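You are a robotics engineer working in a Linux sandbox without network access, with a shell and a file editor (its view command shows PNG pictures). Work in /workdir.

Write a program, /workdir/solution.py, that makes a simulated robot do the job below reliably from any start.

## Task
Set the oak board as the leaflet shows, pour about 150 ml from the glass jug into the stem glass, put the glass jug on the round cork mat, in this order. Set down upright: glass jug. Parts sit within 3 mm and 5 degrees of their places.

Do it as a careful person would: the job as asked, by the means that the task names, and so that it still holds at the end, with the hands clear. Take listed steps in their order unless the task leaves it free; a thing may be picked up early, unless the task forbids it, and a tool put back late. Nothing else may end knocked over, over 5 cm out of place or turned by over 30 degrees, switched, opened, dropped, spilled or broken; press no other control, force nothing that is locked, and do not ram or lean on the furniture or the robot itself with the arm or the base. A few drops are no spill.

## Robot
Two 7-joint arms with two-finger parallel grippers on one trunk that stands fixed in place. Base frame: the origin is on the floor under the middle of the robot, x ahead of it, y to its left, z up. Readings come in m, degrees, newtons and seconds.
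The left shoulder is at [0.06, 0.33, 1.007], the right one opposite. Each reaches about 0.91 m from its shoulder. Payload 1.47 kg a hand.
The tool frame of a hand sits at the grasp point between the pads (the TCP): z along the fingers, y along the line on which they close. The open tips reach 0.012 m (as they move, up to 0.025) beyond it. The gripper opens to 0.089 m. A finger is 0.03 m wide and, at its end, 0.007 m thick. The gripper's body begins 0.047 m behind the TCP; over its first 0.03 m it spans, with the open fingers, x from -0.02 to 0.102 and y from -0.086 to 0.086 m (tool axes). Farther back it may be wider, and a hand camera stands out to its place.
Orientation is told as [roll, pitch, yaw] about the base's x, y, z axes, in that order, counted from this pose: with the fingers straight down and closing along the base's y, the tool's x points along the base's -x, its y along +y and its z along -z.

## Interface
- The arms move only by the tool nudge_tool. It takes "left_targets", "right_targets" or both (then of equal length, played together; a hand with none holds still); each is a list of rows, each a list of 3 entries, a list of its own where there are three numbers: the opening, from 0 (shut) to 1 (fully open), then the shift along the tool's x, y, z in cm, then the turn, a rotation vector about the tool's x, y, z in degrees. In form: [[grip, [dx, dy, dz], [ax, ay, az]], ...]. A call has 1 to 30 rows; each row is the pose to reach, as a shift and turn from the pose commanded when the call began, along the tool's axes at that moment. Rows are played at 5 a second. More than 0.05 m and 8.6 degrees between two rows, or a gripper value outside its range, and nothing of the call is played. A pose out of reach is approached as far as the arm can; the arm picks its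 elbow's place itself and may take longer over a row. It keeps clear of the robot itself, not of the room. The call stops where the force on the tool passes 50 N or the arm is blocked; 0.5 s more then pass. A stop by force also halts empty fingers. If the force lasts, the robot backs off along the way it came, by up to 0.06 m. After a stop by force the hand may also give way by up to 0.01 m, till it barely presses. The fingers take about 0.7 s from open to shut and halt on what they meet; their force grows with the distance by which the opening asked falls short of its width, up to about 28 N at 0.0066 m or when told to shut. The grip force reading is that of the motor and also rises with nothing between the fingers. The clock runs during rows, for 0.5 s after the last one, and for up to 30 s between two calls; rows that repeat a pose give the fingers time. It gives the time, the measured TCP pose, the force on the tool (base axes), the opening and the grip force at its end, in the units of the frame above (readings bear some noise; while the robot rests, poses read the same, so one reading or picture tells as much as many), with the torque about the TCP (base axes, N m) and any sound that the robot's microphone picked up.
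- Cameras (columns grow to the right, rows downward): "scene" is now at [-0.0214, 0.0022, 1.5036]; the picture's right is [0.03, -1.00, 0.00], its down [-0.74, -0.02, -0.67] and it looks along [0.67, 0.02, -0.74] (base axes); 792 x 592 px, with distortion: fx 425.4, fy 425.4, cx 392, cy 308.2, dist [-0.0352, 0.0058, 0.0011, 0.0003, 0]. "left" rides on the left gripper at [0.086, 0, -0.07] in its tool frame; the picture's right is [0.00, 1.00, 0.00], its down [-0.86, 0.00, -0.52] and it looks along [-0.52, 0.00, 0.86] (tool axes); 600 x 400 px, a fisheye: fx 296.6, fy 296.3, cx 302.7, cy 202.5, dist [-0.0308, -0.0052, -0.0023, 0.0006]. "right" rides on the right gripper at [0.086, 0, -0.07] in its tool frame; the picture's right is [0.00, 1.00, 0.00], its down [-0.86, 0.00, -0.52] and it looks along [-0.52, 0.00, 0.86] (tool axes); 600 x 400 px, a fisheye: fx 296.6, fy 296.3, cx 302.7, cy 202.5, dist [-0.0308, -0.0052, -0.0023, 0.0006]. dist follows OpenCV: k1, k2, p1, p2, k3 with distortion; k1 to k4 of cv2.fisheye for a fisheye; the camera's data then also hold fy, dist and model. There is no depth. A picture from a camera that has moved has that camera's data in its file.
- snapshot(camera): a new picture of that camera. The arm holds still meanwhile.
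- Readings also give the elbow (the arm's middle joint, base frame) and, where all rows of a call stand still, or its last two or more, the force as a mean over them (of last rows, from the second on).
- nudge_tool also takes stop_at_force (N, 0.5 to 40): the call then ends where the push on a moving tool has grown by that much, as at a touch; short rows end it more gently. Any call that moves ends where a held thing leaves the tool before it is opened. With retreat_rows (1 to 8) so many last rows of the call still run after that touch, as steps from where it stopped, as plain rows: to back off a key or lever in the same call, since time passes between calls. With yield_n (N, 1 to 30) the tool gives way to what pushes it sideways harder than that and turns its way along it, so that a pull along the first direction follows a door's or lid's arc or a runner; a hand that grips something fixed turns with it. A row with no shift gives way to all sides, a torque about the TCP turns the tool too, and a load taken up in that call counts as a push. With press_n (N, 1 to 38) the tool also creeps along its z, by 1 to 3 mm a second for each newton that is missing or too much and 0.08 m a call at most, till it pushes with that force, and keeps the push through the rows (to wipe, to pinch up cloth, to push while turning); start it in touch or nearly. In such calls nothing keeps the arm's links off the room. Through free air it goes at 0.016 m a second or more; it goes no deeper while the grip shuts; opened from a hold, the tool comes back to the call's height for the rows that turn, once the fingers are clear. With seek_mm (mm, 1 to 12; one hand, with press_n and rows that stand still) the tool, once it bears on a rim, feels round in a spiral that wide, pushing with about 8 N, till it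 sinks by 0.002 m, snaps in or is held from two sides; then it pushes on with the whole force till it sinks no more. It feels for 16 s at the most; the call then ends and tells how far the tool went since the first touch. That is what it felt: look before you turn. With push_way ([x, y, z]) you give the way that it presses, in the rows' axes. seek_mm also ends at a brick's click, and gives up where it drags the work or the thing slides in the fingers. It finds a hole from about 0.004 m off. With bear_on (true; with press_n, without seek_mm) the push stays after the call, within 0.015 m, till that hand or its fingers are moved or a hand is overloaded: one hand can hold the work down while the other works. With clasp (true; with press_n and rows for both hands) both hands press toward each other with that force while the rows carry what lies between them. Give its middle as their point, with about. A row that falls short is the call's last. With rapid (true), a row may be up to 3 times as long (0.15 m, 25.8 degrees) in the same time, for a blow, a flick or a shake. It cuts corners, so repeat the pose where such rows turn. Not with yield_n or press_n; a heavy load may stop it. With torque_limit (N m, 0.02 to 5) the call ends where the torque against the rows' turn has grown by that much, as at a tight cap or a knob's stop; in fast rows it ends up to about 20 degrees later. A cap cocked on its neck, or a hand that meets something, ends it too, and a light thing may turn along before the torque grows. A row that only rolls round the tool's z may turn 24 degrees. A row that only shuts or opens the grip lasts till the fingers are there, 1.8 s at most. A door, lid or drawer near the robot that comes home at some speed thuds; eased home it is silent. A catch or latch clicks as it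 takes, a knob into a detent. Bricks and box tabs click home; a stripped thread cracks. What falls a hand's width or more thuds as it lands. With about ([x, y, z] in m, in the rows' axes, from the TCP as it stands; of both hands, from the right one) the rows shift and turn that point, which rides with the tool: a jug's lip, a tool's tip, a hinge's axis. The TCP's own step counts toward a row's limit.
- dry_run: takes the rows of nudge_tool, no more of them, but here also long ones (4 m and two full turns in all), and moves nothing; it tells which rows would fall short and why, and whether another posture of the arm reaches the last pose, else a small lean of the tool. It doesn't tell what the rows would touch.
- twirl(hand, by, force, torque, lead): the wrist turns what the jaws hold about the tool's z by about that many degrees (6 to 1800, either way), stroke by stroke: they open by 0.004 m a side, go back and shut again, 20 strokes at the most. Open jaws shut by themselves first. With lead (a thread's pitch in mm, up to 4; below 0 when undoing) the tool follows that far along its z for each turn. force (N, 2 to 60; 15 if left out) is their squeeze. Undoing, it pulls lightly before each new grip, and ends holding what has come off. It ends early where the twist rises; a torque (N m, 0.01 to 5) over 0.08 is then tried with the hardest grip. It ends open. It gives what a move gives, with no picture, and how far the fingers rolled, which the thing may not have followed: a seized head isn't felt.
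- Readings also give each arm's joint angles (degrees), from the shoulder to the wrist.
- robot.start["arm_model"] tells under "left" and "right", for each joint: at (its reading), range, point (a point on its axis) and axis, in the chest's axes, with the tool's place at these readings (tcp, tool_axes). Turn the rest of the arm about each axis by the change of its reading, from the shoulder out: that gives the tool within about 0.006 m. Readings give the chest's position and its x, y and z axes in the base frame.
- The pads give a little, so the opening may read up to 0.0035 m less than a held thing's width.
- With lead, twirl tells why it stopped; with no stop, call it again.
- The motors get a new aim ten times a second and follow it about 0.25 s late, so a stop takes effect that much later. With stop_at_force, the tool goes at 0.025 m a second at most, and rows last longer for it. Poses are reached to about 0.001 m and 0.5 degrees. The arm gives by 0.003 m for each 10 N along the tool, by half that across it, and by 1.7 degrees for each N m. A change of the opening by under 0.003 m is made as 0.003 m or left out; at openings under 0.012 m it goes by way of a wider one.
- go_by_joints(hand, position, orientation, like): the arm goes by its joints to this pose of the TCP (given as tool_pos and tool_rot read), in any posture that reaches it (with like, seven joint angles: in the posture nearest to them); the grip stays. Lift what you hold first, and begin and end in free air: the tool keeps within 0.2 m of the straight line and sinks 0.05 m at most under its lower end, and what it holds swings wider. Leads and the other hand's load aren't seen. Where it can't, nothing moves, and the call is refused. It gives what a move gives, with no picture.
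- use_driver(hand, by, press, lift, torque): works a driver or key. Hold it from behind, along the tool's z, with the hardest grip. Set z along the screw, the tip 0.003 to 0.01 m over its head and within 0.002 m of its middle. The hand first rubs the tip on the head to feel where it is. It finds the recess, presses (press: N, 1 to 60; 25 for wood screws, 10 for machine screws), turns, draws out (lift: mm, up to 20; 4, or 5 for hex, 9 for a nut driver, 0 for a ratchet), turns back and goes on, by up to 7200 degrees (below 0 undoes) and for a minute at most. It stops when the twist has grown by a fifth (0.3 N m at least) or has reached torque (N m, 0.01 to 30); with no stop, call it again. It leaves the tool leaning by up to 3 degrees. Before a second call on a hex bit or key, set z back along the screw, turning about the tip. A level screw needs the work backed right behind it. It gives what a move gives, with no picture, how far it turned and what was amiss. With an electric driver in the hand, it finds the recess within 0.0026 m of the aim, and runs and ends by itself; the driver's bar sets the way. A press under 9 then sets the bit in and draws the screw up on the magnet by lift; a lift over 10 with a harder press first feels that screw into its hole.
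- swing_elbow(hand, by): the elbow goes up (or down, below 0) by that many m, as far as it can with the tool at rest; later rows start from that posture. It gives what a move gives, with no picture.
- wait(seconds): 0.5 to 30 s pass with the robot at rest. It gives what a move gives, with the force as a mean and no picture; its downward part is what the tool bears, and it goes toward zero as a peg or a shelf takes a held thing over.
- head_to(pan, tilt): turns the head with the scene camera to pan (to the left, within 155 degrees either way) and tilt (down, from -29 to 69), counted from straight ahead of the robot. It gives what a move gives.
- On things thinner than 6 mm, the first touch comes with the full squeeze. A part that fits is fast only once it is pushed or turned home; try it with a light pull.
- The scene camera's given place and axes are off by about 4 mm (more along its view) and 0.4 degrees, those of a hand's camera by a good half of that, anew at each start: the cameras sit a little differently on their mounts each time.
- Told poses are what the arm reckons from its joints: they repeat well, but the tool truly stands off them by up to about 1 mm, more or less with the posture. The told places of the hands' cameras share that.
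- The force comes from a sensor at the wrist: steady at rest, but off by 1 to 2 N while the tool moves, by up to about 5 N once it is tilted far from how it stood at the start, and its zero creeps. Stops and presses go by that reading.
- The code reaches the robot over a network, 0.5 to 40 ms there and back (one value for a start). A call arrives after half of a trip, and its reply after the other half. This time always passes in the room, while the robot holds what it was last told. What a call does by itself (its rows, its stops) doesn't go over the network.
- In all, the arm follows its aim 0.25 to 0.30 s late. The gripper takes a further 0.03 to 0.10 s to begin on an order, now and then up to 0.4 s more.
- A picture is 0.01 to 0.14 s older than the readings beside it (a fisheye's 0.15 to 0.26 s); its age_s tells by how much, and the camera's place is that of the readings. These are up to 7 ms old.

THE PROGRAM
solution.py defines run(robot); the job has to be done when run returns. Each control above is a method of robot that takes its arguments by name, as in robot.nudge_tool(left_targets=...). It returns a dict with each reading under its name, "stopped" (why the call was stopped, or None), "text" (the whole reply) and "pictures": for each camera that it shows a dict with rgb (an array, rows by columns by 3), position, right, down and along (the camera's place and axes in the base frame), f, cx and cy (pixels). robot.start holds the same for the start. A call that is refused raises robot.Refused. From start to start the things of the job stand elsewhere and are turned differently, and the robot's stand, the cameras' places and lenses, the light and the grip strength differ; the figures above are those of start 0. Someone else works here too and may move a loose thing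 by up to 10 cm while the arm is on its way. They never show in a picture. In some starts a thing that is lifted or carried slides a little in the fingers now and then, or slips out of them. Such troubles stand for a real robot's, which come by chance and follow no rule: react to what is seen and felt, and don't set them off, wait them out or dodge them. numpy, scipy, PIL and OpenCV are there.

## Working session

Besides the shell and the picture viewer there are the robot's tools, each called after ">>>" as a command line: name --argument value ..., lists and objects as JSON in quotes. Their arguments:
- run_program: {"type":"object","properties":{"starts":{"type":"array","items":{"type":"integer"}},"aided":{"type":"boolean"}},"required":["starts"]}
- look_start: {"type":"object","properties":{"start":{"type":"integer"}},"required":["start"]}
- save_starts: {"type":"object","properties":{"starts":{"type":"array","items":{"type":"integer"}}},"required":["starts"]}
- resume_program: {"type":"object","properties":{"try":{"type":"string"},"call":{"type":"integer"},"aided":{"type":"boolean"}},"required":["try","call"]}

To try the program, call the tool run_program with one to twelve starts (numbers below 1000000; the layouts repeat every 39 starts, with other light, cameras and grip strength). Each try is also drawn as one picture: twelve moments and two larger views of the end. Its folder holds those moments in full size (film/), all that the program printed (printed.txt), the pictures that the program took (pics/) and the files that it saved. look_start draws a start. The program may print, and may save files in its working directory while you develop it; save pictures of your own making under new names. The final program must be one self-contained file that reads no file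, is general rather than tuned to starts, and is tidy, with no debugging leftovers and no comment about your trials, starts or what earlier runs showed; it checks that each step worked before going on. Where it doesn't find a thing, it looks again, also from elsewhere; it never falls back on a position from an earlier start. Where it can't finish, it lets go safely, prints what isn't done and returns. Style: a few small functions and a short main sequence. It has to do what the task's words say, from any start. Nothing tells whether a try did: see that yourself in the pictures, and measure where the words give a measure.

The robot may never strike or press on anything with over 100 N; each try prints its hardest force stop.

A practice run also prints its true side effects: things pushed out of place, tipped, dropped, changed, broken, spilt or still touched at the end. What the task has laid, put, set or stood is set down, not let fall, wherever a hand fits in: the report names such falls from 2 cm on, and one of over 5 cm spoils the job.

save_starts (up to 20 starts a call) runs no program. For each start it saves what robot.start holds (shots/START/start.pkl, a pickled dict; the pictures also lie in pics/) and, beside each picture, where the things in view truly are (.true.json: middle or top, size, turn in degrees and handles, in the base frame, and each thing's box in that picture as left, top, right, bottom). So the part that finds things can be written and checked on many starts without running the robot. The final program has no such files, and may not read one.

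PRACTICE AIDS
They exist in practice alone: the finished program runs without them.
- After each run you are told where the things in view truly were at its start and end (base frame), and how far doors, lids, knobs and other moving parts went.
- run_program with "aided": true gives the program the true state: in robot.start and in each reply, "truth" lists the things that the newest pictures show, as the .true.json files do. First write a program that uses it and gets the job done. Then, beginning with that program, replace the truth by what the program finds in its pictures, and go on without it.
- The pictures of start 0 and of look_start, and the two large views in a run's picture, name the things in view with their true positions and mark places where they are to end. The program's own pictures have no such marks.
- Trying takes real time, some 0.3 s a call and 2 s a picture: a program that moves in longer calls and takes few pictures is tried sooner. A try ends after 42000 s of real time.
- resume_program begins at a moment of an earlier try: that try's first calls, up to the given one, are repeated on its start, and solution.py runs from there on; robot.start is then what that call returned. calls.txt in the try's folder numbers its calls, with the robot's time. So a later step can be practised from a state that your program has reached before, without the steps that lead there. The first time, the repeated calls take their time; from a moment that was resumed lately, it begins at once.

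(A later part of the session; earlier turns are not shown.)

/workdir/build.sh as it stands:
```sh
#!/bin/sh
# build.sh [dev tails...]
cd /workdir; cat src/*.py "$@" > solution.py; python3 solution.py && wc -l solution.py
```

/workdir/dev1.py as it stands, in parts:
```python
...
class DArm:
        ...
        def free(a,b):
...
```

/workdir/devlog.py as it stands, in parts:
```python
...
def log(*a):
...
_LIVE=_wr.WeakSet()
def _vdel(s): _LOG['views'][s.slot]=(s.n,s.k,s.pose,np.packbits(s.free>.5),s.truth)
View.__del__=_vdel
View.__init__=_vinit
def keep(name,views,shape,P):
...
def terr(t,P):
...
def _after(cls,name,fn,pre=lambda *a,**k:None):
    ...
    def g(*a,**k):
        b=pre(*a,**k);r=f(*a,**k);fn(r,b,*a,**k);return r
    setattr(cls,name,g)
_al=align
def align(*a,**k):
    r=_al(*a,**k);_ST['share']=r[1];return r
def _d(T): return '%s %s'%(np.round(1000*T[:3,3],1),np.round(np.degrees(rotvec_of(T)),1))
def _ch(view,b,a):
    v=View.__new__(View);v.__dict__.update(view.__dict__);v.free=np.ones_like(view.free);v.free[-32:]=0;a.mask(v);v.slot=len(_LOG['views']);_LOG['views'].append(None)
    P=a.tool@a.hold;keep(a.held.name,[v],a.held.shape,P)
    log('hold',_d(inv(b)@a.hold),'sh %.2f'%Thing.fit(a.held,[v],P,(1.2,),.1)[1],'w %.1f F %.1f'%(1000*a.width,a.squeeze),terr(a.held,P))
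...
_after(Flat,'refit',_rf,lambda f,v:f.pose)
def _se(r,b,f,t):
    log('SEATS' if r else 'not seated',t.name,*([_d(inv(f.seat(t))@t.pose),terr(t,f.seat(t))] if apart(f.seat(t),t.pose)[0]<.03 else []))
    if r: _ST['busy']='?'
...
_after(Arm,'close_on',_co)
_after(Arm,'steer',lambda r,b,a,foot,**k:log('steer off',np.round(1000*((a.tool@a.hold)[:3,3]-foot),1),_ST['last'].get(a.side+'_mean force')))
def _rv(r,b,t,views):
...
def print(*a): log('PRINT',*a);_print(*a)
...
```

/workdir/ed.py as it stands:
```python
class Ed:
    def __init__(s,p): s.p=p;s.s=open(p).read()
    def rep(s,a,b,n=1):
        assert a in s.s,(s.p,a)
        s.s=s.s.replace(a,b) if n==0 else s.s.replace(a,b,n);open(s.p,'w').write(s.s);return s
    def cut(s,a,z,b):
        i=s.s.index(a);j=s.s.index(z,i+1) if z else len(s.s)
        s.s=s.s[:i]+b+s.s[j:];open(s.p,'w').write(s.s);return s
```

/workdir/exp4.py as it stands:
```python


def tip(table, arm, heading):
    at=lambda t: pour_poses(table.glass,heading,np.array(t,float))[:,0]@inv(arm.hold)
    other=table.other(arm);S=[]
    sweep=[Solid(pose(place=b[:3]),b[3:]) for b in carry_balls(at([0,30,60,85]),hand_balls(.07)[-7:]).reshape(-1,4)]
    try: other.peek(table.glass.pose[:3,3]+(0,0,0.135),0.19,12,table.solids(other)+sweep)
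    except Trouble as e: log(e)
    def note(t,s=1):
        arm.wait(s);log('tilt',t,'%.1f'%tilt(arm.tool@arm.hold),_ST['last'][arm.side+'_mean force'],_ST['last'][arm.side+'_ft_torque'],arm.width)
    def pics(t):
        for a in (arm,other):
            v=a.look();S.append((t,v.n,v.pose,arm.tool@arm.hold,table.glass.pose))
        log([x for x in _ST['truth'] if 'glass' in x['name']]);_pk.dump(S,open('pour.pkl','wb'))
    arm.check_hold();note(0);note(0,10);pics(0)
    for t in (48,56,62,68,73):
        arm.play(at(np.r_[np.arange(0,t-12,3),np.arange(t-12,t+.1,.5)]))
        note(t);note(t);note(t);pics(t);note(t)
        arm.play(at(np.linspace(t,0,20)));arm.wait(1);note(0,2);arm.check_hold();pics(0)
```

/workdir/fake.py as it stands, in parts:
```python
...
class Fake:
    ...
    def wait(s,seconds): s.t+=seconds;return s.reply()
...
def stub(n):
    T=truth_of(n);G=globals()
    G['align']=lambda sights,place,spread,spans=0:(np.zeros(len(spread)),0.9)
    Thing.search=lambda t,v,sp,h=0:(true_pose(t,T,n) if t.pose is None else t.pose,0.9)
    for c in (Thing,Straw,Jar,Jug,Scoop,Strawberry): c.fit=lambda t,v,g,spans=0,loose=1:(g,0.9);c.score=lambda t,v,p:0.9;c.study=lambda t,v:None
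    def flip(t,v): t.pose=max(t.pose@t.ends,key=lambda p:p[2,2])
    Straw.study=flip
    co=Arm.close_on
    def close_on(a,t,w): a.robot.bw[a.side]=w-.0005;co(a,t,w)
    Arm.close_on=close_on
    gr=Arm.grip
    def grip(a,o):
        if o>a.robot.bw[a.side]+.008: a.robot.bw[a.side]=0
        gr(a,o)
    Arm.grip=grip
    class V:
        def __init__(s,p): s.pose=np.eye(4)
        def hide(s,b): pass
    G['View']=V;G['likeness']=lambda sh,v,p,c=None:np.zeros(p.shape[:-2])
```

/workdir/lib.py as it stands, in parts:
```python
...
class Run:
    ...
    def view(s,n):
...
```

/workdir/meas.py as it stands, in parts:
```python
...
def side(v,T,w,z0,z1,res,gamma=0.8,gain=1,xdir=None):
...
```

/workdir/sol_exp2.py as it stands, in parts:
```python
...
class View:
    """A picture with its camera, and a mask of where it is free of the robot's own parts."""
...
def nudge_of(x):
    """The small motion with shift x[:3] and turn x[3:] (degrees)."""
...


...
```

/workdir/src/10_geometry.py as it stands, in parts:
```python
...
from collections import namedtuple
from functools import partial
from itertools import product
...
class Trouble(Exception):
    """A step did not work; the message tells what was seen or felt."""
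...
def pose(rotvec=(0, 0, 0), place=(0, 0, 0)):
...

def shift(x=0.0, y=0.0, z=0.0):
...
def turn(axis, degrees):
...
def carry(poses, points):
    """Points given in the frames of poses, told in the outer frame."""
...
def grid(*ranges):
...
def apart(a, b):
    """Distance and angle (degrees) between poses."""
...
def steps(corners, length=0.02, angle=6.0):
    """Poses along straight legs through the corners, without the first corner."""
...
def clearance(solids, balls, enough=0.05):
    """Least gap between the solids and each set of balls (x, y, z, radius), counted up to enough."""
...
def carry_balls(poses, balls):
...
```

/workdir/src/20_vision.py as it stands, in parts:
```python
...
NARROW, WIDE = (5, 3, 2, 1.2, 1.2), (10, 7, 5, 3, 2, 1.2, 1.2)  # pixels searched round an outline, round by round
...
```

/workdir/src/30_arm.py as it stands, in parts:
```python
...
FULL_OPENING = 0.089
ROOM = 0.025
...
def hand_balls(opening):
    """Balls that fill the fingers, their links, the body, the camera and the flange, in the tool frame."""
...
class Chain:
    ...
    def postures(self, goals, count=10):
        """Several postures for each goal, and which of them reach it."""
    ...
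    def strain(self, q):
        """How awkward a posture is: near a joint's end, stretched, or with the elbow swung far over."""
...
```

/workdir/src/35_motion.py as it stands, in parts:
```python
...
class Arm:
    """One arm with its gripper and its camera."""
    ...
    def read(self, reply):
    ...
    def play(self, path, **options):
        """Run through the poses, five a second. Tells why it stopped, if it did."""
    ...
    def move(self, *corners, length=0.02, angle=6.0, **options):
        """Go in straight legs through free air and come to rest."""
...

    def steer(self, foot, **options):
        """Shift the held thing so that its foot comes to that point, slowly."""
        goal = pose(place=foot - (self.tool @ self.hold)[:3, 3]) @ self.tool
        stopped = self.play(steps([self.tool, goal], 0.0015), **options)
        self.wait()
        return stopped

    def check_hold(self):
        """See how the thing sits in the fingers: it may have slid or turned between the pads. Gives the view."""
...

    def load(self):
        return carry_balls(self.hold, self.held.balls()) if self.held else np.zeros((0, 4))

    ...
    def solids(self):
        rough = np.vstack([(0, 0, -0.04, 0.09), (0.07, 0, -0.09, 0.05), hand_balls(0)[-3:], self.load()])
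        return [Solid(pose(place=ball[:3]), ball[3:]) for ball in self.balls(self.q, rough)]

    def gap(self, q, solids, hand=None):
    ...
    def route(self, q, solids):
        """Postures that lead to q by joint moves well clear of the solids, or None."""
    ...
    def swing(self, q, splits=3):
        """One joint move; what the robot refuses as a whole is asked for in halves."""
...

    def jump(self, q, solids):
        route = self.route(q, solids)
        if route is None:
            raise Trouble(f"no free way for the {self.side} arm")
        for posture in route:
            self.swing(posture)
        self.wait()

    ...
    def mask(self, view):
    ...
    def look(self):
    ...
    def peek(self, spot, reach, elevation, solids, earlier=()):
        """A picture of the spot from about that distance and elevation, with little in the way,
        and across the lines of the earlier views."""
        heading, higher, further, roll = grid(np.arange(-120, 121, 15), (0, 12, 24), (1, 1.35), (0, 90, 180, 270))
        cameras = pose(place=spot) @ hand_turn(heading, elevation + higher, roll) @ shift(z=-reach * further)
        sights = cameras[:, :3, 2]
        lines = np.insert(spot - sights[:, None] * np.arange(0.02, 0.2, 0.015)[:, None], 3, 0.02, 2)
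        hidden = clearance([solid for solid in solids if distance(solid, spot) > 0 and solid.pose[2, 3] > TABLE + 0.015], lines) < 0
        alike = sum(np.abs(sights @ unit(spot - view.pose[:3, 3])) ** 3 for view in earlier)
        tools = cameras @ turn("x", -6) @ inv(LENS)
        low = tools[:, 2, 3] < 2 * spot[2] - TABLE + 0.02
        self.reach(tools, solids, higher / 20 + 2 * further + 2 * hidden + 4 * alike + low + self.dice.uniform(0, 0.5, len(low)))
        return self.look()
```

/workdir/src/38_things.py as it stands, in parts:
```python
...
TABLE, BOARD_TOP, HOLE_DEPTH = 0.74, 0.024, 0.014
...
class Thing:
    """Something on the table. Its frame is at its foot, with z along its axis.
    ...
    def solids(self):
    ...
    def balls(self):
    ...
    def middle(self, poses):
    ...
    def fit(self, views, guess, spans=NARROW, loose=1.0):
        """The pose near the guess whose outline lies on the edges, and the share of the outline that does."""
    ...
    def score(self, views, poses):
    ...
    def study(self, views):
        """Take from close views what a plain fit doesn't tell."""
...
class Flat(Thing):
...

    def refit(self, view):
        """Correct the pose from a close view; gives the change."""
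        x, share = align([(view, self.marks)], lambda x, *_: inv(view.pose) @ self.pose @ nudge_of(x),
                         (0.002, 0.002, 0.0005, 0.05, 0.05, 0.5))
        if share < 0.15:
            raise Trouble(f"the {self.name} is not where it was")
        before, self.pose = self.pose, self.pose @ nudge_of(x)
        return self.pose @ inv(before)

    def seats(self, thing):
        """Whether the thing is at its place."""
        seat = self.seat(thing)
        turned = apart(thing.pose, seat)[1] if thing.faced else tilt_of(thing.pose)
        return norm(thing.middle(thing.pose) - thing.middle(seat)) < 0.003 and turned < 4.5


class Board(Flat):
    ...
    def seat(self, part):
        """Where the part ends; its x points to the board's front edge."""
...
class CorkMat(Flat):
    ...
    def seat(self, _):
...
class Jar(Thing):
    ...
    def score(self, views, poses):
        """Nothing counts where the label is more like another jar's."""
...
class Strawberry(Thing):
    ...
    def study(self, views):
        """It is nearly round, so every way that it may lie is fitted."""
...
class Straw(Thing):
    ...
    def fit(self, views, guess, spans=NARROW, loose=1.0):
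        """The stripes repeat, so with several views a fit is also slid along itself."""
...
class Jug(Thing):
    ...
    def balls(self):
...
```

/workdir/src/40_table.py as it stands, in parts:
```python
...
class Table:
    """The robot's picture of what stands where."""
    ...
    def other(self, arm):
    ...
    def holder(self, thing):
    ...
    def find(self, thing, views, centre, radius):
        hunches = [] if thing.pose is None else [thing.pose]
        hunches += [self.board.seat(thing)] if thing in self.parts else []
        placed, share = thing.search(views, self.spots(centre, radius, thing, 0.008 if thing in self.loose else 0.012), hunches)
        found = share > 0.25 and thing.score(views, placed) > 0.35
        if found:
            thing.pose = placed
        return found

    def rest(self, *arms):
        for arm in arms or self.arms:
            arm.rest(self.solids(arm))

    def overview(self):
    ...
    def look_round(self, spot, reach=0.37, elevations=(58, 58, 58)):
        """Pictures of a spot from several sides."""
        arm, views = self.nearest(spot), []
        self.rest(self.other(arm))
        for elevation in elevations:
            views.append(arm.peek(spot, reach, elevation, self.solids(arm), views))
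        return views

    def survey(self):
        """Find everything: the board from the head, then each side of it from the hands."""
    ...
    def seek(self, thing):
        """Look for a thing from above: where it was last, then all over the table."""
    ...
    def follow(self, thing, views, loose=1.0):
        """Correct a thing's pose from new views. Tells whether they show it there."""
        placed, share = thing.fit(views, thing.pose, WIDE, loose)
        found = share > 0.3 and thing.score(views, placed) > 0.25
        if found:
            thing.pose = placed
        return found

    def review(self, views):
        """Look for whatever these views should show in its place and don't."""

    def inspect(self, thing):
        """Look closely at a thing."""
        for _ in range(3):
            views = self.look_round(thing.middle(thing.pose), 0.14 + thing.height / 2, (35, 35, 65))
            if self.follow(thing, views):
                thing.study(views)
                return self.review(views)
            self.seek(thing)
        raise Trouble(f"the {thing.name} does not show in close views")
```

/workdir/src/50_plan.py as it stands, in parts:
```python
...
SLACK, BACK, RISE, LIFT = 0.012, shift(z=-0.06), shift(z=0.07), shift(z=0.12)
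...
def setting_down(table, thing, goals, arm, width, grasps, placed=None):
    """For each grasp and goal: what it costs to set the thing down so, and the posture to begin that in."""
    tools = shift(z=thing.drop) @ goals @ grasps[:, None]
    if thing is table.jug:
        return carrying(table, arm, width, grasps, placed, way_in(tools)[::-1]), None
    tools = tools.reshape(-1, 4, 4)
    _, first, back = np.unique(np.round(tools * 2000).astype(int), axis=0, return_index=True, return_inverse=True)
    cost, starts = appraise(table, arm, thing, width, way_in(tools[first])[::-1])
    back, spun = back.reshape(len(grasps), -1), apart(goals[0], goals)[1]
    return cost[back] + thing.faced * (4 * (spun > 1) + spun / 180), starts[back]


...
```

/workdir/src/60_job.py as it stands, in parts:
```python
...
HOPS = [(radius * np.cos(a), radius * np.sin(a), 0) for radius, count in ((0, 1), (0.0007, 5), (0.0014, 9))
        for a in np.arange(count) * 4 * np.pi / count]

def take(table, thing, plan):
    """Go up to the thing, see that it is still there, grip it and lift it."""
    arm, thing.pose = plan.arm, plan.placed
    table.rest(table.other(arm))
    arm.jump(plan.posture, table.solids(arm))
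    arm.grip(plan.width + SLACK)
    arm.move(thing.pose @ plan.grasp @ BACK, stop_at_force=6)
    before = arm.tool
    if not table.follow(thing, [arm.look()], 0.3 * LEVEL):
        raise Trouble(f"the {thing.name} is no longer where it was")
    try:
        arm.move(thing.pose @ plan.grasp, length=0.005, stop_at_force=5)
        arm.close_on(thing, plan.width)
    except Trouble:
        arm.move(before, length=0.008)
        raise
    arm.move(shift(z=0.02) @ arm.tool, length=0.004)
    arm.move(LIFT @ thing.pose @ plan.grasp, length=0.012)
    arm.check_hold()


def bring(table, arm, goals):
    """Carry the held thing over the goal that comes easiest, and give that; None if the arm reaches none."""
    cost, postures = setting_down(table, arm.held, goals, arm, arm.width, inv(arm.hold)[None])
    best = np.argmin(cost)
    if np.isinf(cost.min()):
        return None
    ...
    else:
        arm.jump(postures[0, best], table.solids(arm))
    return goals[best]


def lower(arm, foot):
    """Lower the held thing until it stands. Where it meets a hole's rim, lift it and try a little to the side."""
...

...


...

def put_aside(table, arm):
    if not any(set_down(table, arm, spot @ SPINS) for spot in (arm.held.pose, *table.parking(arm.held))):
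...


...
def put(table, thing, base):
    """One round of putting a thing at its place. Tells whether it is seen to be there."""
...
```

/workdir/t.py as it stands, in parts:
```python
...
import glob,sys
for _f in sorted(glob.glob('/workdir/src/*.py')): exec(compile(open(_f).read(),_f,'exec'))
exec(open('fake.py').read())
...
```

```bash
cd /workdir && python3 - <<'EOF'
from ed import Ed
Ed('src/10_geometry.py').rep("from functools","from copy import deepcopy\nfrom functools")
e=Ed('src/35_motion.py')
e.cut("    def steer(","    def load(",'''    def steer(self, foot, length=0.002, **options):
        """Shift the held thing so that its foot comes to that point. Gives how far above that it ends."""
        goal = pose(place=foot - (self.tool @ self.hold)[:3, 3]) @ self.tool
        self.play(steps([self.tool, goal], length), **options)
        self.wait()
        return (self.tool @ self.hold)[2, 3] - foot[2]

''')
e=Ed('src/38_things.py')
e.cut("    def refit(","    def seats(","")
e=Ed('src/40_table.py')
e.rep('''self.solids(arm), views))
''','''self.solids(arm), views))
            self.other(arm).mask(views[-1])
''')
e.rep('''        if found:
            thing.pose = placed
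        return found

    def rest(''','''        if found:
            riders = [part for part in self.parts if thing is self.board and part.pose is not None and thing.seats(part)]
            thing.pose = placed
            for part in riders:
                part.pose = thing.seat(part)
        return found

    def rest(''')
e.rep("found = share > 0.3 and thing.score(views, placed) > 0.25","found = share + thing.score(views, placed) > 0.55")
e.cut("    def inspect(",None,'''    def anchor(self, view, base):
        """Correct a view's camera by how the base shows in it, so that it tells precisely how things stand to the base."""
        bare = deepcopy(view)
        for thing in self.loose:
            arm = self.holder(thing)
            bare.hide(carry_balls(arm.tool @ arm.hold if arm else thing.pose, thing.balls()))
        x, share = align([(bare, base.shape)], lambda x, *_: inv(view.pose) @ base.pose @ nudge_of(x),
                         (0.002, 0.002, 0.001, 0.15, 0.15, 0.4), WIDE)
        if share < 0.2 or norm(x[:3]) > 0.007:
            self.seek(base)
            raise Trouble(f"the {base.name} was not seen in its place")
        view.pose = base.pose @ inv(base.pose @ nudge_of(x)) @ view.pose
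        return view

    def inspect(self, thing, base=None):
        """Look closely at a thing."""
        for _ in range(3):
            views = self.look_round(thing.middle(thing.pose), 0.14 + thing.height / 2, (35, 35, 65))
            if base and apart(thing.pose, base.seat(thing))[0] < 0.02:
                views = [self.anchor(view, base) for view in views]
            if self.follow(thing, views):
                thing.study(views)
                return self.review(views)
            self.seek(thing)
        raise Trouble(f"the {thing.name} does not show in close views")

    def sight(self, arm, base):
        """Let the other hand see how the held thing stands over the base. Tells whether it sits in the fingers as thought."""
        thing, guess = arm.held, arm.tool @ arm.hold
        views = self.look_round((guess @ shift(z=thing.height / 4))[:3, 3], 0.15 + thing.height / 3, (28, 28))
        views = [self.anchor(view, base) for view in views]
        arm.wait()
        slid = arm.tool @ nudge_of(arm.dice.normal(0, (0.008, 0, 0.008, 0, 10, 0), (2000, 6))) @ arm.hold
        fits = [thing.fit(views, start, NARROW, np.divide((0.002,) * 3 + (1.5,) * 3, thing.leeway))
                for start in (guess, *slid[np.argsort(-thing.score(views, slid))[:8]])]
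        worth = [share + thing.score(views, placed) + 0.15 * (i == 0) for i, (placed, share) in enumerate(fits)]
        if max(worth) < 0.55:
            arm.held = thing if arm.squeeze > 0.5 else None
            raise Trouble(f"the {thing.name} does not show in the hand")
        arm.hold = inv(arm.tool) @ fits[np.argmax(worth)][0]
        far, wide = apart(guess, arm.tool @ arm.hold)
        return far < 0.005 and wide < 3
''')
e=Ed('src/60_job.py')
e.cut("HOPS =","def take(",'''HOPS = np.array([(0, 0, 0), (0, 0, 0), (0.6, 0, 0), (-0.3, 0.5, 0), (-0.3, -0.5, 0)]) / 1000


''')
e.rep('''    arm.move(thing.pose @ plan.grasp @ BACK, stop_at_force=6)
''','''    arm.move(thing.pose @ plan.grasp @ BACK, stop_at_force=6)
    arm.wait()
''')
e.rep("length=0.012)\n    arm.check_hold()\n","length=0.012)\n")
e.cut("def lower(","def put_aside(",'''def enter_hole(table, arm, foot):
    """Dip the held part into its hole; where it meets the rim, try again a little to the side. Tells whether it is in."""
    part, rim = arm.held, foot + (0, 0, HOLE_DEPTH)
    for aim in rim + carry(turn("z", arm.dice.uniform(0, 360)), HOPS):
        arm.steer(aim + (0, 0, 0.002))
        if arm.steer(aim - (0, 0, 0.005), 0.0008, stop_at_force=2.5) < 0.003:
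            felt = arm.tool @ arm.hold
            seen, _ = part.fit([table.anchor(table.other(arm).look(), table.board)], felt, WIDE)
            return seen[2, 3] - felt[2, 3] < 0.0025
    return False


def release(table, arm, goal):
    """Lower the held thing until it bears, open the fingers and draw back."""
    if not any(arm.steer(goal[:3, 3] - (0, 0, 0.002), 0.0012, stop_at_force=force) < 0.005 + arm.held.drop for force in (2, 3, 5)):
        raise Trouble(f"the {arm.held.name} does not go down")
    table.rest(table.other(arm))
    arm.held.pose, arm.held = goal, None
    arm.grip(arm.width + SLACK)
    arm.move(arm.tool @ BACK, length=0.008)
    arm.move(RISE @ arm.tool)
    arm.grip(FULL_OPENING)


def set_down(table, arm, goals, base=None):
    """Set the held thing down at one of the goals; precisely, if they lie on a base. Tells whether the arm reaches any."""
    for _ in range(5):
        goal = bring(table, arm, goals)
        if goal is None:
            return False
        arm.move(shift(z=0.035) @ goal @ inv(arm.hold), stop_at_force=6)
        steady = base is None or table.sight(arm, base)
        if steady:
            arm.move(shift(z=0.021) @ goal @ inv(arm.hold), stop_at_force=6)
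            arm.wait()
            if base is not table.board or arm.held.drop or enter_hole(table, arm, goal[:3, 3]):
                release(table, arm, goal)
                return True
        table.rest(table.other(arm))
        arm.move(shift(z=0.09) @ arm.tool, length=0.012)
    raise Trouble(f"the {arm.held.name} does not go into its place")


''')
e=Ed('devlog.py')
e.cut("def _ch(","def _se(",'''_lr=Table.look_round
def _lr2(*a,**k): _ST['views']=v=_lr(*a,**k);return v
Table.look_round=_lr2
def _si(r,b,t,a,base):
    V=_ST['views'];P=a.tool@a.hold;keep(a.held.name,V,a.held.shape,P)
    log('sight',r,_d(inv(b)@a.hold),'sh %.2f sc %.2f'%(Thing.fit(a.held,V,P,(1.2,),.1)[1],a.held.score(V,P)),'ang %.0f'%np.degrees(np.arccos(V[0].pose[:3,2]@V[1].pose[:3,2])),'w %.1f F %.1f'%(1000*a.width,a.squeeze),terr(a.held,P))
_after(Table,'sight',_si,lambda t,a,base:a.hold)
def _an(v,b,t,view,base): keep(base.name,[v],base.shape,base.pose);log('anchor',_d(inv(base.pose)@b@inv(v.pose)@base.pose),'%.2f'%_ST['share'])
_after(Table,'anchor',_an,lambda t,v,base:v.pose)
def _dc(v):
    w=View.__new__(View);w.__dict__.update(v.__dict__);w.free=v.free.copy();w.slot=None;return w
deepcopy=_dc
_eh=enter_hole
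def enter_hole(t,a,foot):
    r=_eh(t,a,foot);log('ENTER',r,terr(a.held,a.tool@a.hold));return r
''')
e.rep("def _vdel(s): _LOG","def _vdel(s):\n    if s.slot is not None: _LOG")
Ed('exp4.py').rep("    arm.check_hold();note(0);","    note(0);").rep("arm.check_hold();","").rep("    other=table.other(arm);S=[]\n","    other=table.other(arm);S=[];table.sight(arm,table.board)\n")
Ed('fake.py').rep("t.score=","t.score=") if 0 else None
Ed('fake.py').rep("c.score=lambda t,v,p:0.9","c.score=lambda t,v,p:np.full(p.shape[:-2],0.9)")
EOF
grep "cork" runs/020_start*/log.txt | grep find; timeout 500 python3 t.py 0 1 8 32
```

```text
runs/020_start5/log.txt:[27 32] find cork mat True score 0.90 share 0.75 err [ 0.6  0.8 -4.2] tilt 0.0/0 1.6s
runs/020_start8/log.txt:[29 36] find cork mat True score 0.90 share 0.82 err [ 0.9  2.2 -4.1] tilt 0.0/0 1.6s
0 [58s 11p cpu 6] ses:r1.2 TROUBLE no free posture for the left arm ['put', 'set_down', 'sight', 'look_round', 'peek', 'reach']
1 [59s 11p cpu 6] ses:r1.2 TROUBLE no free posture for the left arm ['put', 'set_down', 'sight', 'look_round', 'peek', 'reach']
8 [62s 11p cpu 7] ses:r1.8 TROUBLE no free posture for the left arm ['put', 'set_down', 'sight', 'look_round', 'peek', 'reach']
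32 [124s 21p cpu 40] ses:r1.2 hem:r1.2 TROUBLE no free posture for the left arm ['put', 'set_down', 'sight', 'look_round', 'peek', 'reach']
```

```bash
cd /workdir && cat > /tmp/d.py <<'EOF'
import glob,sys
for _f in sorted(glob.glob('/workdir/src/*.py')): exec(compile(open(_f).read(),_f,'exec'))
exec(open('/workdir/fake.py').read())
np.set_printoptions(precision=3,suppress=True,linewidth=200)
n=int(sys.argv[1]);stub(n);r=Fake(n);table=Table(r);table.survey()
rc=Arm.reach
def reach(self,goals,solids,cost=0.):
    if len(goals)>10 and table.other(self).held:
        q,ok=self.chain.postures(goals,4);g=self.gap(q,solids)>.03;c=np.reshape(cost,(-1,1))+self.chain.strain(q)+.4*np.abs(q-self.q).max(-1);c[~ok|~g]=np.inf
        print(ok.sum(),(ok&g).sum(),np.isfinite(c).sum(),'gap now',self.gap(self.q,solids))
        G=np.array(grid(np.arange(-120, 121, 15), (0, 12, 24), (1, 1.35), (0, 90, 180, 270))).T
        for i in np.argsort(c,None)[:24:3]: print(G[i//4],c.flat[i].round(1),np.degrees(q.reshape(-1,7)[i]).round(),len(self.route(q.reshape(-1,7)[i],solids) or []))
    return rc(self,goals,solids,cost)
Arm.reach=reach
p=table.parts[0]
for _ in range(3):
    if put(table,p,table.board):break
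EOF
python3 /tmp/d.py 0 2>&1 | head -30
```

```text
912 0 0 gap now 0.05
[-120.    0.    1.    0.] inf [ -5.  76.  -5.  36.  68.  90. -37.] 1
[-120.    0.    1.    0.] inf [-14.  76.  22.  38.  43.  82. -33.] 1
[-120.    0.    1.   90.] inf [  -8.  101.    4.    2.   59.  112. -112.] 1
[-120.    0.    1.  180.] inf [ -2.  92. -16.  -1.  83. 123. 166.] 2
[-120.    0.    1.  270.] inf [  1.  75.  11.  18.  19. 103.  67.] 1
[-120.    0.    1.  270.] inf [-4. 71. 30. 29.  1. 98. 72.] 1
[-120.      0.      1.35    0.  ] inf [-14.  97.  -7.  -7.  72. 100. -19.] 1
[-120.      0.      1.35   90.  ] inf [ -15.   97.  -16.    4.  107.  131. -102.] 1
Traceback (most recent call last):
  File "/tmp/d.py", line 17, in <module>
    if put(table,p,table.board):break
       ~~~^^^^^^^^^^^^^^^^^^^^^
  File "/workdir/src/60_job.py", line 110, in put
    if arm and not set_down(table, arm, base.seat(thing) @ SPINS, base):
                   ~~~~~~~~^^^^^^^^^^^^^^^^^^^^^^^^^^^^^^^^^^^^^^^^^^^^
  File "/workdir/src/60_job.py", line 73, in set_down
    steady = base is None or table.sight(arm, base)
                             ~~~~~~~~~~~^^^^^^^^^^^
  File "/workdir/src/40_table.py", line 170, in sight
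    views = self.look_round((guess @ shift(z=thing.height / 4))[:3, 3], 0.15 + thing.height / 3, (28, 28))
  File "/workdir/src/40_table.py", line 92, in look_round
    views.append(arm.peek(spot, reach, elevation, self.solids(arm), views))
                 ~~~~~~~~^^^^^^^^^^^^^^^^^^^^^^^^^^^^^^^^^^^^^^^^^^^^^^^^^
  File "/workdir/src/35_motion.py", line 168, in peek
    self.reach(tools, solids, higher / 20 + 2 * further + 2 * hidden + 4 * alike + low + self.dice.uniform(0, 0.5, len(low)))
    ~~~~~~~~~~^^^^^^^^^^^^^^^^^^^^^^^^^^^^^^^^^^^^^^^^^^^^^^^^^^^^^^^^^^^^^^^^^^^^^^^^^^^^^^^^^^^^^^^^^^^^^^^^^^^^^^^^^^^^^^^
  File "/tmp/d.py", line 13, in reach
    return rc(self,goals,solids,cost)
  File "/workdir/src/35_motion.py", line 139, in reach
```

```bash
cd /workdir && python3 - <<'EOF'
from ed import Ed
Ed('/tmp/d.py').cut("        for i in np.argsort","    return rc",'''        gg=np.where(ok,self.gap(q,solids),-1)
        for i in np.argsort(-gg,None)[:5]:
            B=self.balls(q.reshape(-1,7)[i]);k=np.argmin([clearance([s],B) for s in solids]);print(G[i//4],gg.flat[i],k,len(solids),solids[k].pose[:3,3],solids[k].half)
        print(table.other(self).tool)
''')
EOF
python3 /tmp/d.py 0 2>&1 | head -10
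```

```text
912 0 0 gap now 0.05
[-45.    12.     1.35  90.  ] 0.029227380839143353 50 64 [0.736 0.085 0.887] [0.09]
[-45.    12.     1.35  90.  ] 0.02922738083911997 50 64 [0.736 0.085 0.887] [0.09]
[-45.    12.     1.35  90.  ] 0.02922738083911561 50 64 [0.736 0.085 0.887] [0.09]
[-45.    12.     1.35  90.  ] 0.02922737264821446 50 64 [0.736 0.085 0.887] [0.09]
[-60.    12.     1.35 180.  ] 0.02315637608340371 50 64 [0.736 0.085 0.887] [0.09]
[[ 0.565  0.602  0.565  0.759]
 [ 0.426 -0.799  0.426  0.102]
 [ 0.707 -0.    -0.707  0.859]
 [ 0.     0.     0.     1.   ]]
```

```bash
cd /workdir && python3 - <<'EOF'
from ed import Ed
e=Ed('src/35_motion.py')
e.rep('''        rough = np.vstack([(0, 0, -0.04, 0.09), (0.07, 0, -0.09, 0.05), hand_balls(0)[-3:], self.load()])
''','''        hand = hand_balls(self.width)
        rough = np.vstack([(0, 0, 0, 0.02 + self.width / 2), hand[hand[:, 3] > 0.01] + (0, 0, 0, 0.008), self.load()])
''')
e.rep('''lines) < 0
''','''lines[:, :, None]) < 0
''').rep("2 * hidden +","0.6 * hidden.sum(1) +")
Ed('src/40_table.py').rep("0.15 + thing.height / 3, (28, 28)","0.2 + thing.height / 4, (25, 25)")
EOF
timeout 580 python3 t.py 0 1 8 32 2 3
```

```text
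0 [749s 106p cpu 135] ses:r1.2 hem:r1.3 chi:r1.2 goj:r1.2 str:r2.1 sco:r5.8 sco:l1.2 gla:l2.7* red:l3.0 gre:l1.4 TROUBLE no way to take the jug ['pour', 'fetch']
1 [840s 116p cpu 110] ses:r1.2 hem:r1.3 chi:r1.3 goj:r1.2 str:r2.1 sco:r5.6 sco:r1.7 gla:l2.8* red:l5.1 gre:l1.4 jug(5):l2.7* jug:l2.8 
8 [854s 116p cpu 87] ses:r1.8 hem:r1.2 chi:r1.2 goj:r1.2 str:r1.7 sco:r5.6 sco:l1.3 gla:l1.5 red:l3.1 gre:l1.5 jug(3):l2.8* jug:l2.8 
32 [73s 14p cpu 14] ses:r1.2 TROUBLE no free way for the left arm ['put', 'set_down', 'release', 'rest', 'rest', 'reach', 'jump']
2 [860s 116p cpu 99] ses:r1.2 hem:r1.3 chi:r1.3 goj:r1.2 str:r2.1 sco:r5.7 sco:l1.2 gla:l1.6 red:l3.1 gre:l1.5 jug(5):l2.7* jug:l2.8 
3 [415s 61p cpu 57] ses:r1.2 hem:r1.2 chi:r1.3 goj:r1.2 str:r1.5 sco:r5.6 TROUBLE no free posture for the left arm ['put', 'set_down', 'sight', 'look_round', 'peek', 'reach']
```

```bash
cd /workdir && python3 - <<'EOF'
from ed import Ed
e=Ed('src/35_motion.py')
e.cut("    def jump(","    def rest(",'''    def jump(self, postures, solids):
        """Go to the first of the postures to which there is a free way."""
        route = next(filter(None, (self.route(q, solids) for q in postures)), None)
        if route is None:
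            raise Trouble(f"no free way for the {self.side} arm")
        for q in route:
            self.swing(q)
        self.wait()

    def reach(self, goals, solids, cost=0.0):
        """Go to whichever of the goals comes easiest."""
        q, reached = self.chain.postures(goals, 4)
        cost = np.reshape(cost, (-1, 1)) + self.chain.strain(q) + 0.4 * np.abs(q - self.q).max(-1)
        able = reached & np.isfinite(cost)
        able[able] = self.gap(q[able], solids) > ROOM + 0.005
        ranked = q[able][np.argsort(cost[able])]
        self.jump([ranked[i] for i in (0, 3, 8, 20, 50, 120, 300) if i < len(ranked)], solids)

''')
e=Ed('src/60_job.py').rep("arm.jump(plan.posture,","arm.jump([plan.posture],").rep("arm.jump(postures[0, best],","arm.jump(postures[:, best],")
Ed('src/40_table.py').rep("[:30]]","[:60]]")
EOF
timeout 580 python3 t.py 32 3; ./build.sh exp4.py devlog.py
```

```text
32 [847s 109p cpu 96] ses:r1.2 hem:r1.2 chi:r1.2 goj:r1.3 str:r1.8 sco:r1.4 gla:l1.4 red:l1.9 gre:l3.0 jug(19):l1.6 jug:r3.5 
3 [406s 60p cpu 37] ses:r1.2 hem:r1.2 chi:r1.3 goj:r1.2 str:r1.5 sco:r5.6 TROUBLE no free way for the left arm ['put', 'set_down', 'sight', 'look_round', 'peek', 'reach', 'jump']
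1463 solution.py
```

```bash
cd /workdir && python3 - <<'EOF'
from ed import Ed
Ed('/tmp/d.py').rep("p=table.parts[0]","for p in table.parts[:5]: p.pose=table.board.seat(p)\np=table.parts[5]").rep("        print(table.other(self).tool)","        print(table.other(self).tool,np.degrees(table.other(self).q))")
EOF
python3 /tmp/d.py 3 2>&1 | head -22
```

```text
1176 39 33 gap now 0.05
[-120.      0.      1.35  270.  ] 0.05 0 76 [1.2  0.   0.54] (1, 1, 0.2)
[-120.      0.      1.35  270.  ] 0.05 0 76 [1.2  0.   0.54] (1, 1, 0.2)
[-120.      0.      1.35  270.  ] 0.05 0 76 [1.2  0.   0.54] (1, 1, 0.2)
[-120.      0.      1.35  270.  ] 0.05 0 76 [1.2  0.   0.54] (1, 1, 0.2)
[-120.     24.      1.35   90.  ] 0.05 0 76 [1.2  0.   0.54] (1, 1, 0.2)
[[-0.458  0.829  0.321  0.562]
 [ 0.679  0.559 -0.476  0.033]
 [-0.574 -0.    -0.819  0.835]
 [ 0.     0.     0.     1.   ]] [ 43.747  43.755   5.158  79.502 -39.821  71.582 -58.193]
1176 39 33 gap now 0.05
[-120.      0.      1.35  270.  ] 0.05 0 76 [1.2  0.   0.54] (1, 1, 0.2)
[-120.      0.      1.35  270.  ] 0.05 0 76 [1.2  0.   0.54] (1, 1, 0.2)
[-120.      0.      1.35  270.  ] 0.05 0 76 [1.2  0.   0.54] (1, 1, 0.2)
[-120.      0.      1.35  270.  ] 0.05 0 76 [1.2  0.   0.54] (1, 1, 0.2)
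[-120.     24.      1.35   90.  ] 0.05 0 76 [1.2  0.   0.54] (1, 1, 0.2)
[[-0.458  0.829  0.321  0.562]
 [ 0.679  0.559 -0.476  0.033]
 [-0.574 -0.    -0.819  0.835]
 [ 0.     0.     0.     1.   ]] [ 43.747  43.755   5.158  79.502 -39.821  71.582 -58.193]
1132 356 335 gap now 0.05
[120.    24.     1.35  90.  ] 0.05 0 76 [1.2  0.   0.54] (1, 1, 0.2)
```

```bash
cd /workdir && python3 - <<'EOF'
from ed import Ed
Ed('src/50_plan.py').rep('''    back, spun =''','''    cost += 3 * np.maximum(0, arm.outward * tools[first, 1, 2] + 0.2)  # the other hand needs room to look on
    back, spun =''')
EOF
./build.sh exp4.py devlog.py; (timeout 3000 python3 t.py > /tmp/t.out 2>&1 &)
```

```text
1464 solution.py
```

>>> run_program --starts '[5,8,10,16]' --aided true

```text
start 5: the program ran to its end; ended at 133 s after 67 calls; force stops 0; side effects: serve sesame is still touched; picture: runs/021_start5/film.png
truly, at the start (base frame, m): oak board middle [0.665, -0.063, 0.752], turned -88.0 degrees; stem glass middle [0.633, 0.412, 0.833], turned 43.0 degrees; jar of sesame seeds middle [0.556, -0.501, 0.79], turned 127.0 degrees; jar of hemp seeds middle [0.484, -0.471, 0.79], turned 0.0 degrees; jar of chia seeds middle [0.654, -0.333, 0.79], turned 26.0 degrees; covered dish of goji berries middle [0.574, -0.39, 0.77], turned -123.0 degrees; garnish strawberry middle [0.53, -0.268, 0.757], turned -75.0 degrees; wooden seed scoop middle [0.48, -0.371, 0.762], turned 89.0 degrees; red paper straw middle [0.699, 0.254, 0.759], turned 133.0 degrees; green paper straw middle [0.672, 0.283, 0.759], turned 133.0 degrees; glass jug middle [0.535, 0.32, 0.808], turned 133.0 degrees; round cork mat top [0.48, -0.044, 0.748], turned -88.0 degrees
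truly, at the end (base frame, m): oak board middle [0.665, -0.063, 0.752], turned -88.0 degrees; jar of sesame seeds middle [0.705, -0.062, 0.8], turned -54.0 degrees; jar of hemp seeds middle [0.484, -0.471, 0.79], turned 0.0 degrees; jar of chia seeds middle [0.654, -0.333, 0.79], turned 26.0 degrees; covered dish of goji berries middle [0.574, -0.39, 0.77], turned -123.0 degrees; garnish strawberry middle [0.53, -0.268, 0.757], turned -75.0 degrees; wooden seed scoop middle [0.48, -0.371, 0.762], turned 88.0 degrees; red paper straw middle [0.699, 0.254, 0.759], turned 133.0 degrees; green paper straw middle [0.672, 0.283, 0.759], turned 133.0 degrees; glass jug middle [0.535, 0.32, 0.808], turned 133.0 degrees; round cork mat top [0.48, -0.044, 0.748], turned -88.0 degrees; serving leaflet middle [0.892, -0.08, 0.873], turned -89.0 degrees; round cork mat middle [0.48, -0.044, 0.744], turned -88.0 degrees; dark grey board middle [0.57, -0.4, 0.749], turned -90.0 degrees; dark grey board middle [0.63, 0.327, 0.749], turned 43.0 degrees
CRASH TypeError('<lambda>() takes 4 positional arguments but 5 were given')

start 8: the program ran to its end; ended at 126 s after 60 calls; force stops 0; side effects: serve sesame is still touched; picture: runs/021_start8/film.png
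truly, at the start (base frame, m): oak board middle [0.698, 0.015, 0.752], turned -92.0 degrees; stem glass middle [0.632, 0.297, 0.833], turned -128.0 degrees; jar of sesame seeds middle [0.819, -0.462, 0.76], turned -87.0 degrees; jar of hemp seeds middle [0.683, -0.29, 0.79], turned -166.0 degrees; jar of chia seeds middle [0.669, -0.427, 0.79], turned -151.0 degrees; covered dish of goji berries middle [0.547, -0.462, 0.77], turned 10.0 degrees; garnish strawberry middle [0.577, -0.217, 0.757], turned -5.0 degrees; wooden seed scoop middle [0.53, -0.321, 0.762], turned 89.0 degrees; red paper straw middle [0.543, 0.444, 0.759], turned -38.0 degrees; green paper straw middle [0.575, 0.419, 0.759], turned -38.0 degrees; glass jug middle [0.716, 0.402, 0.808], turned -38.0 degrees; round cork mat top [0.522, -0.103, 0.748], turned -82.0 degrees
truly, at the end (base frame, m): oak board middle [0.698, 0.015, 0.752], turned -92.0 degrees; stem glass middle [0.632, 0.297, 0.833], turned -128.0 degrees; jar of sesame seeds middle [0.524, -0.101, 0.768], turned 30.0 degrees; jar of hemp seeds middle [0.683, -0.29, 0.79], turned -166.0 degrees; jar of chia seeds middle [0.669, -0.427, 0.79], turned -151.0 degrees; covered dish of goji berries middle [0.547, -0.462, 0.77], turned 10.0 degrees; garnish strawberry middle [0.577, -0.217, 0.757], turned -5.0 degrees; wooden seed scoop middle [0.53, -0.321, 0.762], turned 89.0 degrees; red paper straw middle [0.543, 0.444, 0.759], turned -38.0 degrees; green paper straw middle [0.575, 0.419, 0.759], turned -38.0 degrees; glass jug middle [0.716, 0.402, 0.808], turned -38.0 degrees; round cork mat top [0.522, -0.103, 0.748], turned -82.0 degrees; round cork mat middle [0.522, -0.103, 0.744], turned -82.0 degrees; dark grey board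 middle [0.62, -0.35, 0.749], turned -90.0 degrees; dark grey board middle [0.623, 0.381, 0.749], turned -128.0 degrees; serving leaflet middle [0.947, 0.039, 0.873], turned -94.0 degrees
CRASH TypeError('<lambda>() takes 4 positional arguments but 5 were given')

start 10: the program ran to its end; ended at 130 s after 67 calls; force stops 0; side effects: serve sesame is still touched; picture: runs/021_start10/film.png
truly, at the start (base frame, m): oak board middle [0.642, -0.036, 0.752], turned -89.0 degrees; stem glass middle [0.713, 0.386, 0.833], turned 3.0 degrees; jar of sesame seeds middle [0.594, -0.41, 0.79], turned 103.0 degrees; jar of hemp seeds middle [0.339, -0.477, 0.76], turned 98.0 degrees; jar of chia seeds middle [0.597, -0.288, 0.79], turned 116.0 degrees; covered dish of goji berries middle [0.524, -0.309, 0.77], turned -69.0 degrees; garnish strawberry middle [0.618, -0.465, 0.761], turned -89.0 degrees; wooden seed scoop middle [0.436, -0.373, 0.762], turned 94.0 degrees; red paper straw middle [0.663, 0.221, 0.759], turned 93.0 degrees; green paper straw middle [0.661, 0.261, 0.759], turned 93.0 degrees; glass jug middle [0.579, 0.378, 0.808], turned 93.0 degrees; round cork mat top [0.441, 0.014, 0.748], turned -99.0 degrees
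truly, at the end (base frame, m): oak board middle [0.642, -0.036, 0.752], turned -89.0 degrees; stem glass middle [0.713, 0.386, 0.833], turned 3.0 degrees; jar of sesame seeds middle [0.683, -0.036, 0.8], turned -71.0 degrees; jar of hemp seeds middle [0.339, -0.477, 0.76], turned 98.0 degrees; jar of chia seeds middle [0.597, -0.288, 0.79], turned 116.0 degrees; covered dish of goji berries middle [0.524, -0.309, 0.77], turned -69.0 degrees; garnish strawberry middle [0.618, -0.465, 0.761], turned -89.0 degrees; wooden seed scoop middle [0.436, -0.373, 0.762], turned 94.0 degrees; red paper straw middle [0.663, 0.221, 0.759], turned 93.0 degrees; green paper straw middle [0.661, 0.261, 0.759], turned 93.0 degrees; glass jug middle [0.579, 0.378, 0.808], turned 93.0 degrees; round cork mat top [0.441, 0.014, 0.748], turned -99.0 degrees; serving leaflet middle [0.85, -0.04, 0.873], turned -90.0 degrees; round cork mat middle [0.441, 0.014, 0.744], turned -99.0 degrees; dark grey board middle [0.657, 0.322, 0.749], turned 3.0 degrees; dark grey board middle [0.528, -0.393, 0.749], turned -85.0 degrees
CRASH TypeError('<lambda>() takes 4 positional arguments but 5 were given')

start 16: the program ran to its end; ended at 123 s after 65 calls; force stops 0; side effects: serve sesame is still touched; picture: runs/021_start16/film.png
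truly, at the start (base frame, m): oak board middle [0.67, -0.082, 0.752], turned -94.0 degrees; stem glass middle [0.679, 0.304, 0.833], turned -19.0 degrees; jar of sesame seeds middle [0.69, -0.494, 0.79], turned 33.0 degrees; jar of hemp seeds middle [0.532, -0.213, 0.76], turned -7.0 degrees; jar of chia seeds middle [0.604, -0.36, 0.79], turned -38.0 degrees; covered dish of goji berries middle [0.561, -0.454, 0.77], turned 123.0 degrees; garnish strawberry middle [0.519, -0.541, 0.757], turned -7.0 degrees; wooden seed scoop middle [0.501, -0.373, 0.762], turned 85.0 degrees; red paper straw middle [0.569, 0.172, 0.759], turned 71.0 degrees; green paper straw middle [0.582, 0.21, 0.759], turned 71.0 degrees; glass jug middle [0.553, 0.348, 0.808], turned 71.0 degrees; round cork mat top [0.46, -0.037, 0.748], turned -86.0 degrees
truly, at the end (base frame, m): oak board middle [0.67, -0.082, 0.752], turned -94.0 degrees; stem glass middle [0.679, 0.304, 0.833], turned -19.0 degrees; jar of sesame seeds middle [0.711, -0.085, 0.8], turned 75.0 degrees; jar of hemp seeds middle [0.532, -0.213, 0.76], turned -7.0 degrees; jar of chia seeds middle [0.604, -0.36, 0.79], turned -38.0 degrees; covered dish of goji berries middle [0.561, -0.454, 0.77], turned 123.0 degrees; garnish strawberry middle [0.519, -0.541, 0.757], turned -7.0 degrees; wooden seed scoop middle [0.501, -0.373, 0.762], turned 84.0 degrees; red paper straw middle [0.569, 0.172, 0.759], turned 71.0 degrees; green paper straw middle [0.582, 0.21, 0.759], turned 71.0 degrees; glass jug middle [0.553, 0.348, 0.808], turned 71.0 degrees; round cork mat top [0.46, -0.037, 0.748], turned -86.0 degrees; serving leaflet middle [0.879, -0.115, 0.873], turned -91.0 degrees; round cork mat middle [0.46, -0.037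, 0.744], turned -86.0 degrees; dark grey board middle [0.589, -0.407, 0.749], turned -93.0 degrees; dark grey board middle [0.603, 0.267, 0.749], turned -19.0 degrees
CRASH TypeError('<lambda>() takes 4 positional arguments but 5 were given')
```

```bash
cd /workdir && python3 - <<'EOF'
from ed import Ed
Ed('devlog.py').rep("lambda r,b,a,foot,**k:","lambda r,b,a,foot,*_,**k:").rep("b=pre(*a,**k);r=f(*a,**k);fn(r,b,*a,**k);return r","""b=pre(*a,**k);r=f(*a,**k)
        try: fn(r,b,*a,**k)
        except Exception as e: log('LOGERR',name,repr(e))
        return r""")
EOF
for s in 5 10 16; do grep -A14 "closed" runs/021_start$s/log.txt | grep -v "^ \|Trace" | cut -c1-150; done; cat /tmp/t.out
```

```text
[47 98] closed 39.5 F 27.4
[60 124] anchor [ 0.6 -0.8 -1.1] [ 0.   0.1 -0. ] 0.68
[60 124] anchor [ 0.6 -0.9 -0.5] [-0.   0.1 -0. ] 0.77
[61 125] sight True [-0.5 -1.2  1.3] [ 0.4 -0.  -0.5] sh 0.53 sc 0.35 ang 56 w 39.5 F 28.6 err [0.8 1.8 1.1] tilt 0.4/0
[65 130] steer off [ 0.4  0.4 -0.4] [-0.03, 0.19, -0.72]
[47 94] closed 39.2 F 23.2
[60 121] anchor [ 1.4 -0.5 -1.1] [-0.   0.1  0.1] 0.74
[60 121] anchor [ 1.6 -1.  -1. ] [-0.1  0.   0.1] 0.77
[61 122] sight True [-1.  -1.7 -3.4] [0.2 0.2 0. ] sh 0.43 sc 0.27 ang 70 w 39.2 F 23.2 err [0.2 2.1 1.7] tilt 0.2/1
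[65 127] steer off [-0.6 -0.   0. ] [-0.1, 0.13, -1.18]
[46 90] closed 39.7 F 28.2
[58 114] anchor [ 0.1 -0.4 -1.2] [0.  0.1 0.5] 0.69
[58 114] anchor [ 0.1 -0.5 -1.5] [-0.1  0.   0.5] 0.78
[59 115] sight True [-0.3  0.8  1. ] [-0.5  0.5  0. ] sh 0.41 sc 0.23 ang 70 w 39.7 F 27.3 err [-0.9  1.   1.1] tilt 0.6/0
[63 120] steer off [ 0.4 -0.6  0.1] [-0.17, -0.06, -1.32]
0 [888s 116p cpu 92] ses:r1.2 hem:r1.3 chi:r1.2 goj:r1.4 str:r2.1 sco:r6.4 sco:l1.7 gla:l2.8* red:l3.3 gre:l1.5 jug(10):l2.9* jug:l5.1 
1 [846s 116p cpu 93] ses:r1.2 hem:r1.3 chi:r1.3 goj:r1.3 str:r2.1 sco:r6.4 sco:l2.1 gla:l2.9* red:l6.7 gre:l1.5 jug(6):l2.7* jug:l3.4 
2 [857s 116p cpu 151] ses:r1.2 hem:r1.3 chi:r1.3 goj:r1.2 str:r2.1 sco:r6.1 sco:l1.4 gla:l1.6 red:l3.7 gre:l1.6 jug(14):l2.7* jug:l3.9 
3 [856s 116p cpu 155] ses:r1.2 hem:r1.2 chi:r1.3 goj:r1.2 str:r2.1 sco:r6.2 sco:l1.7 gla:l3.8 red:l5.2 gre:l1.6 jug(9):l2.7* jug:l3.5 
```

```bash
cd /workdir && ./build.sh exp4.py devlog.py
```

```text
1467 solution.py
```

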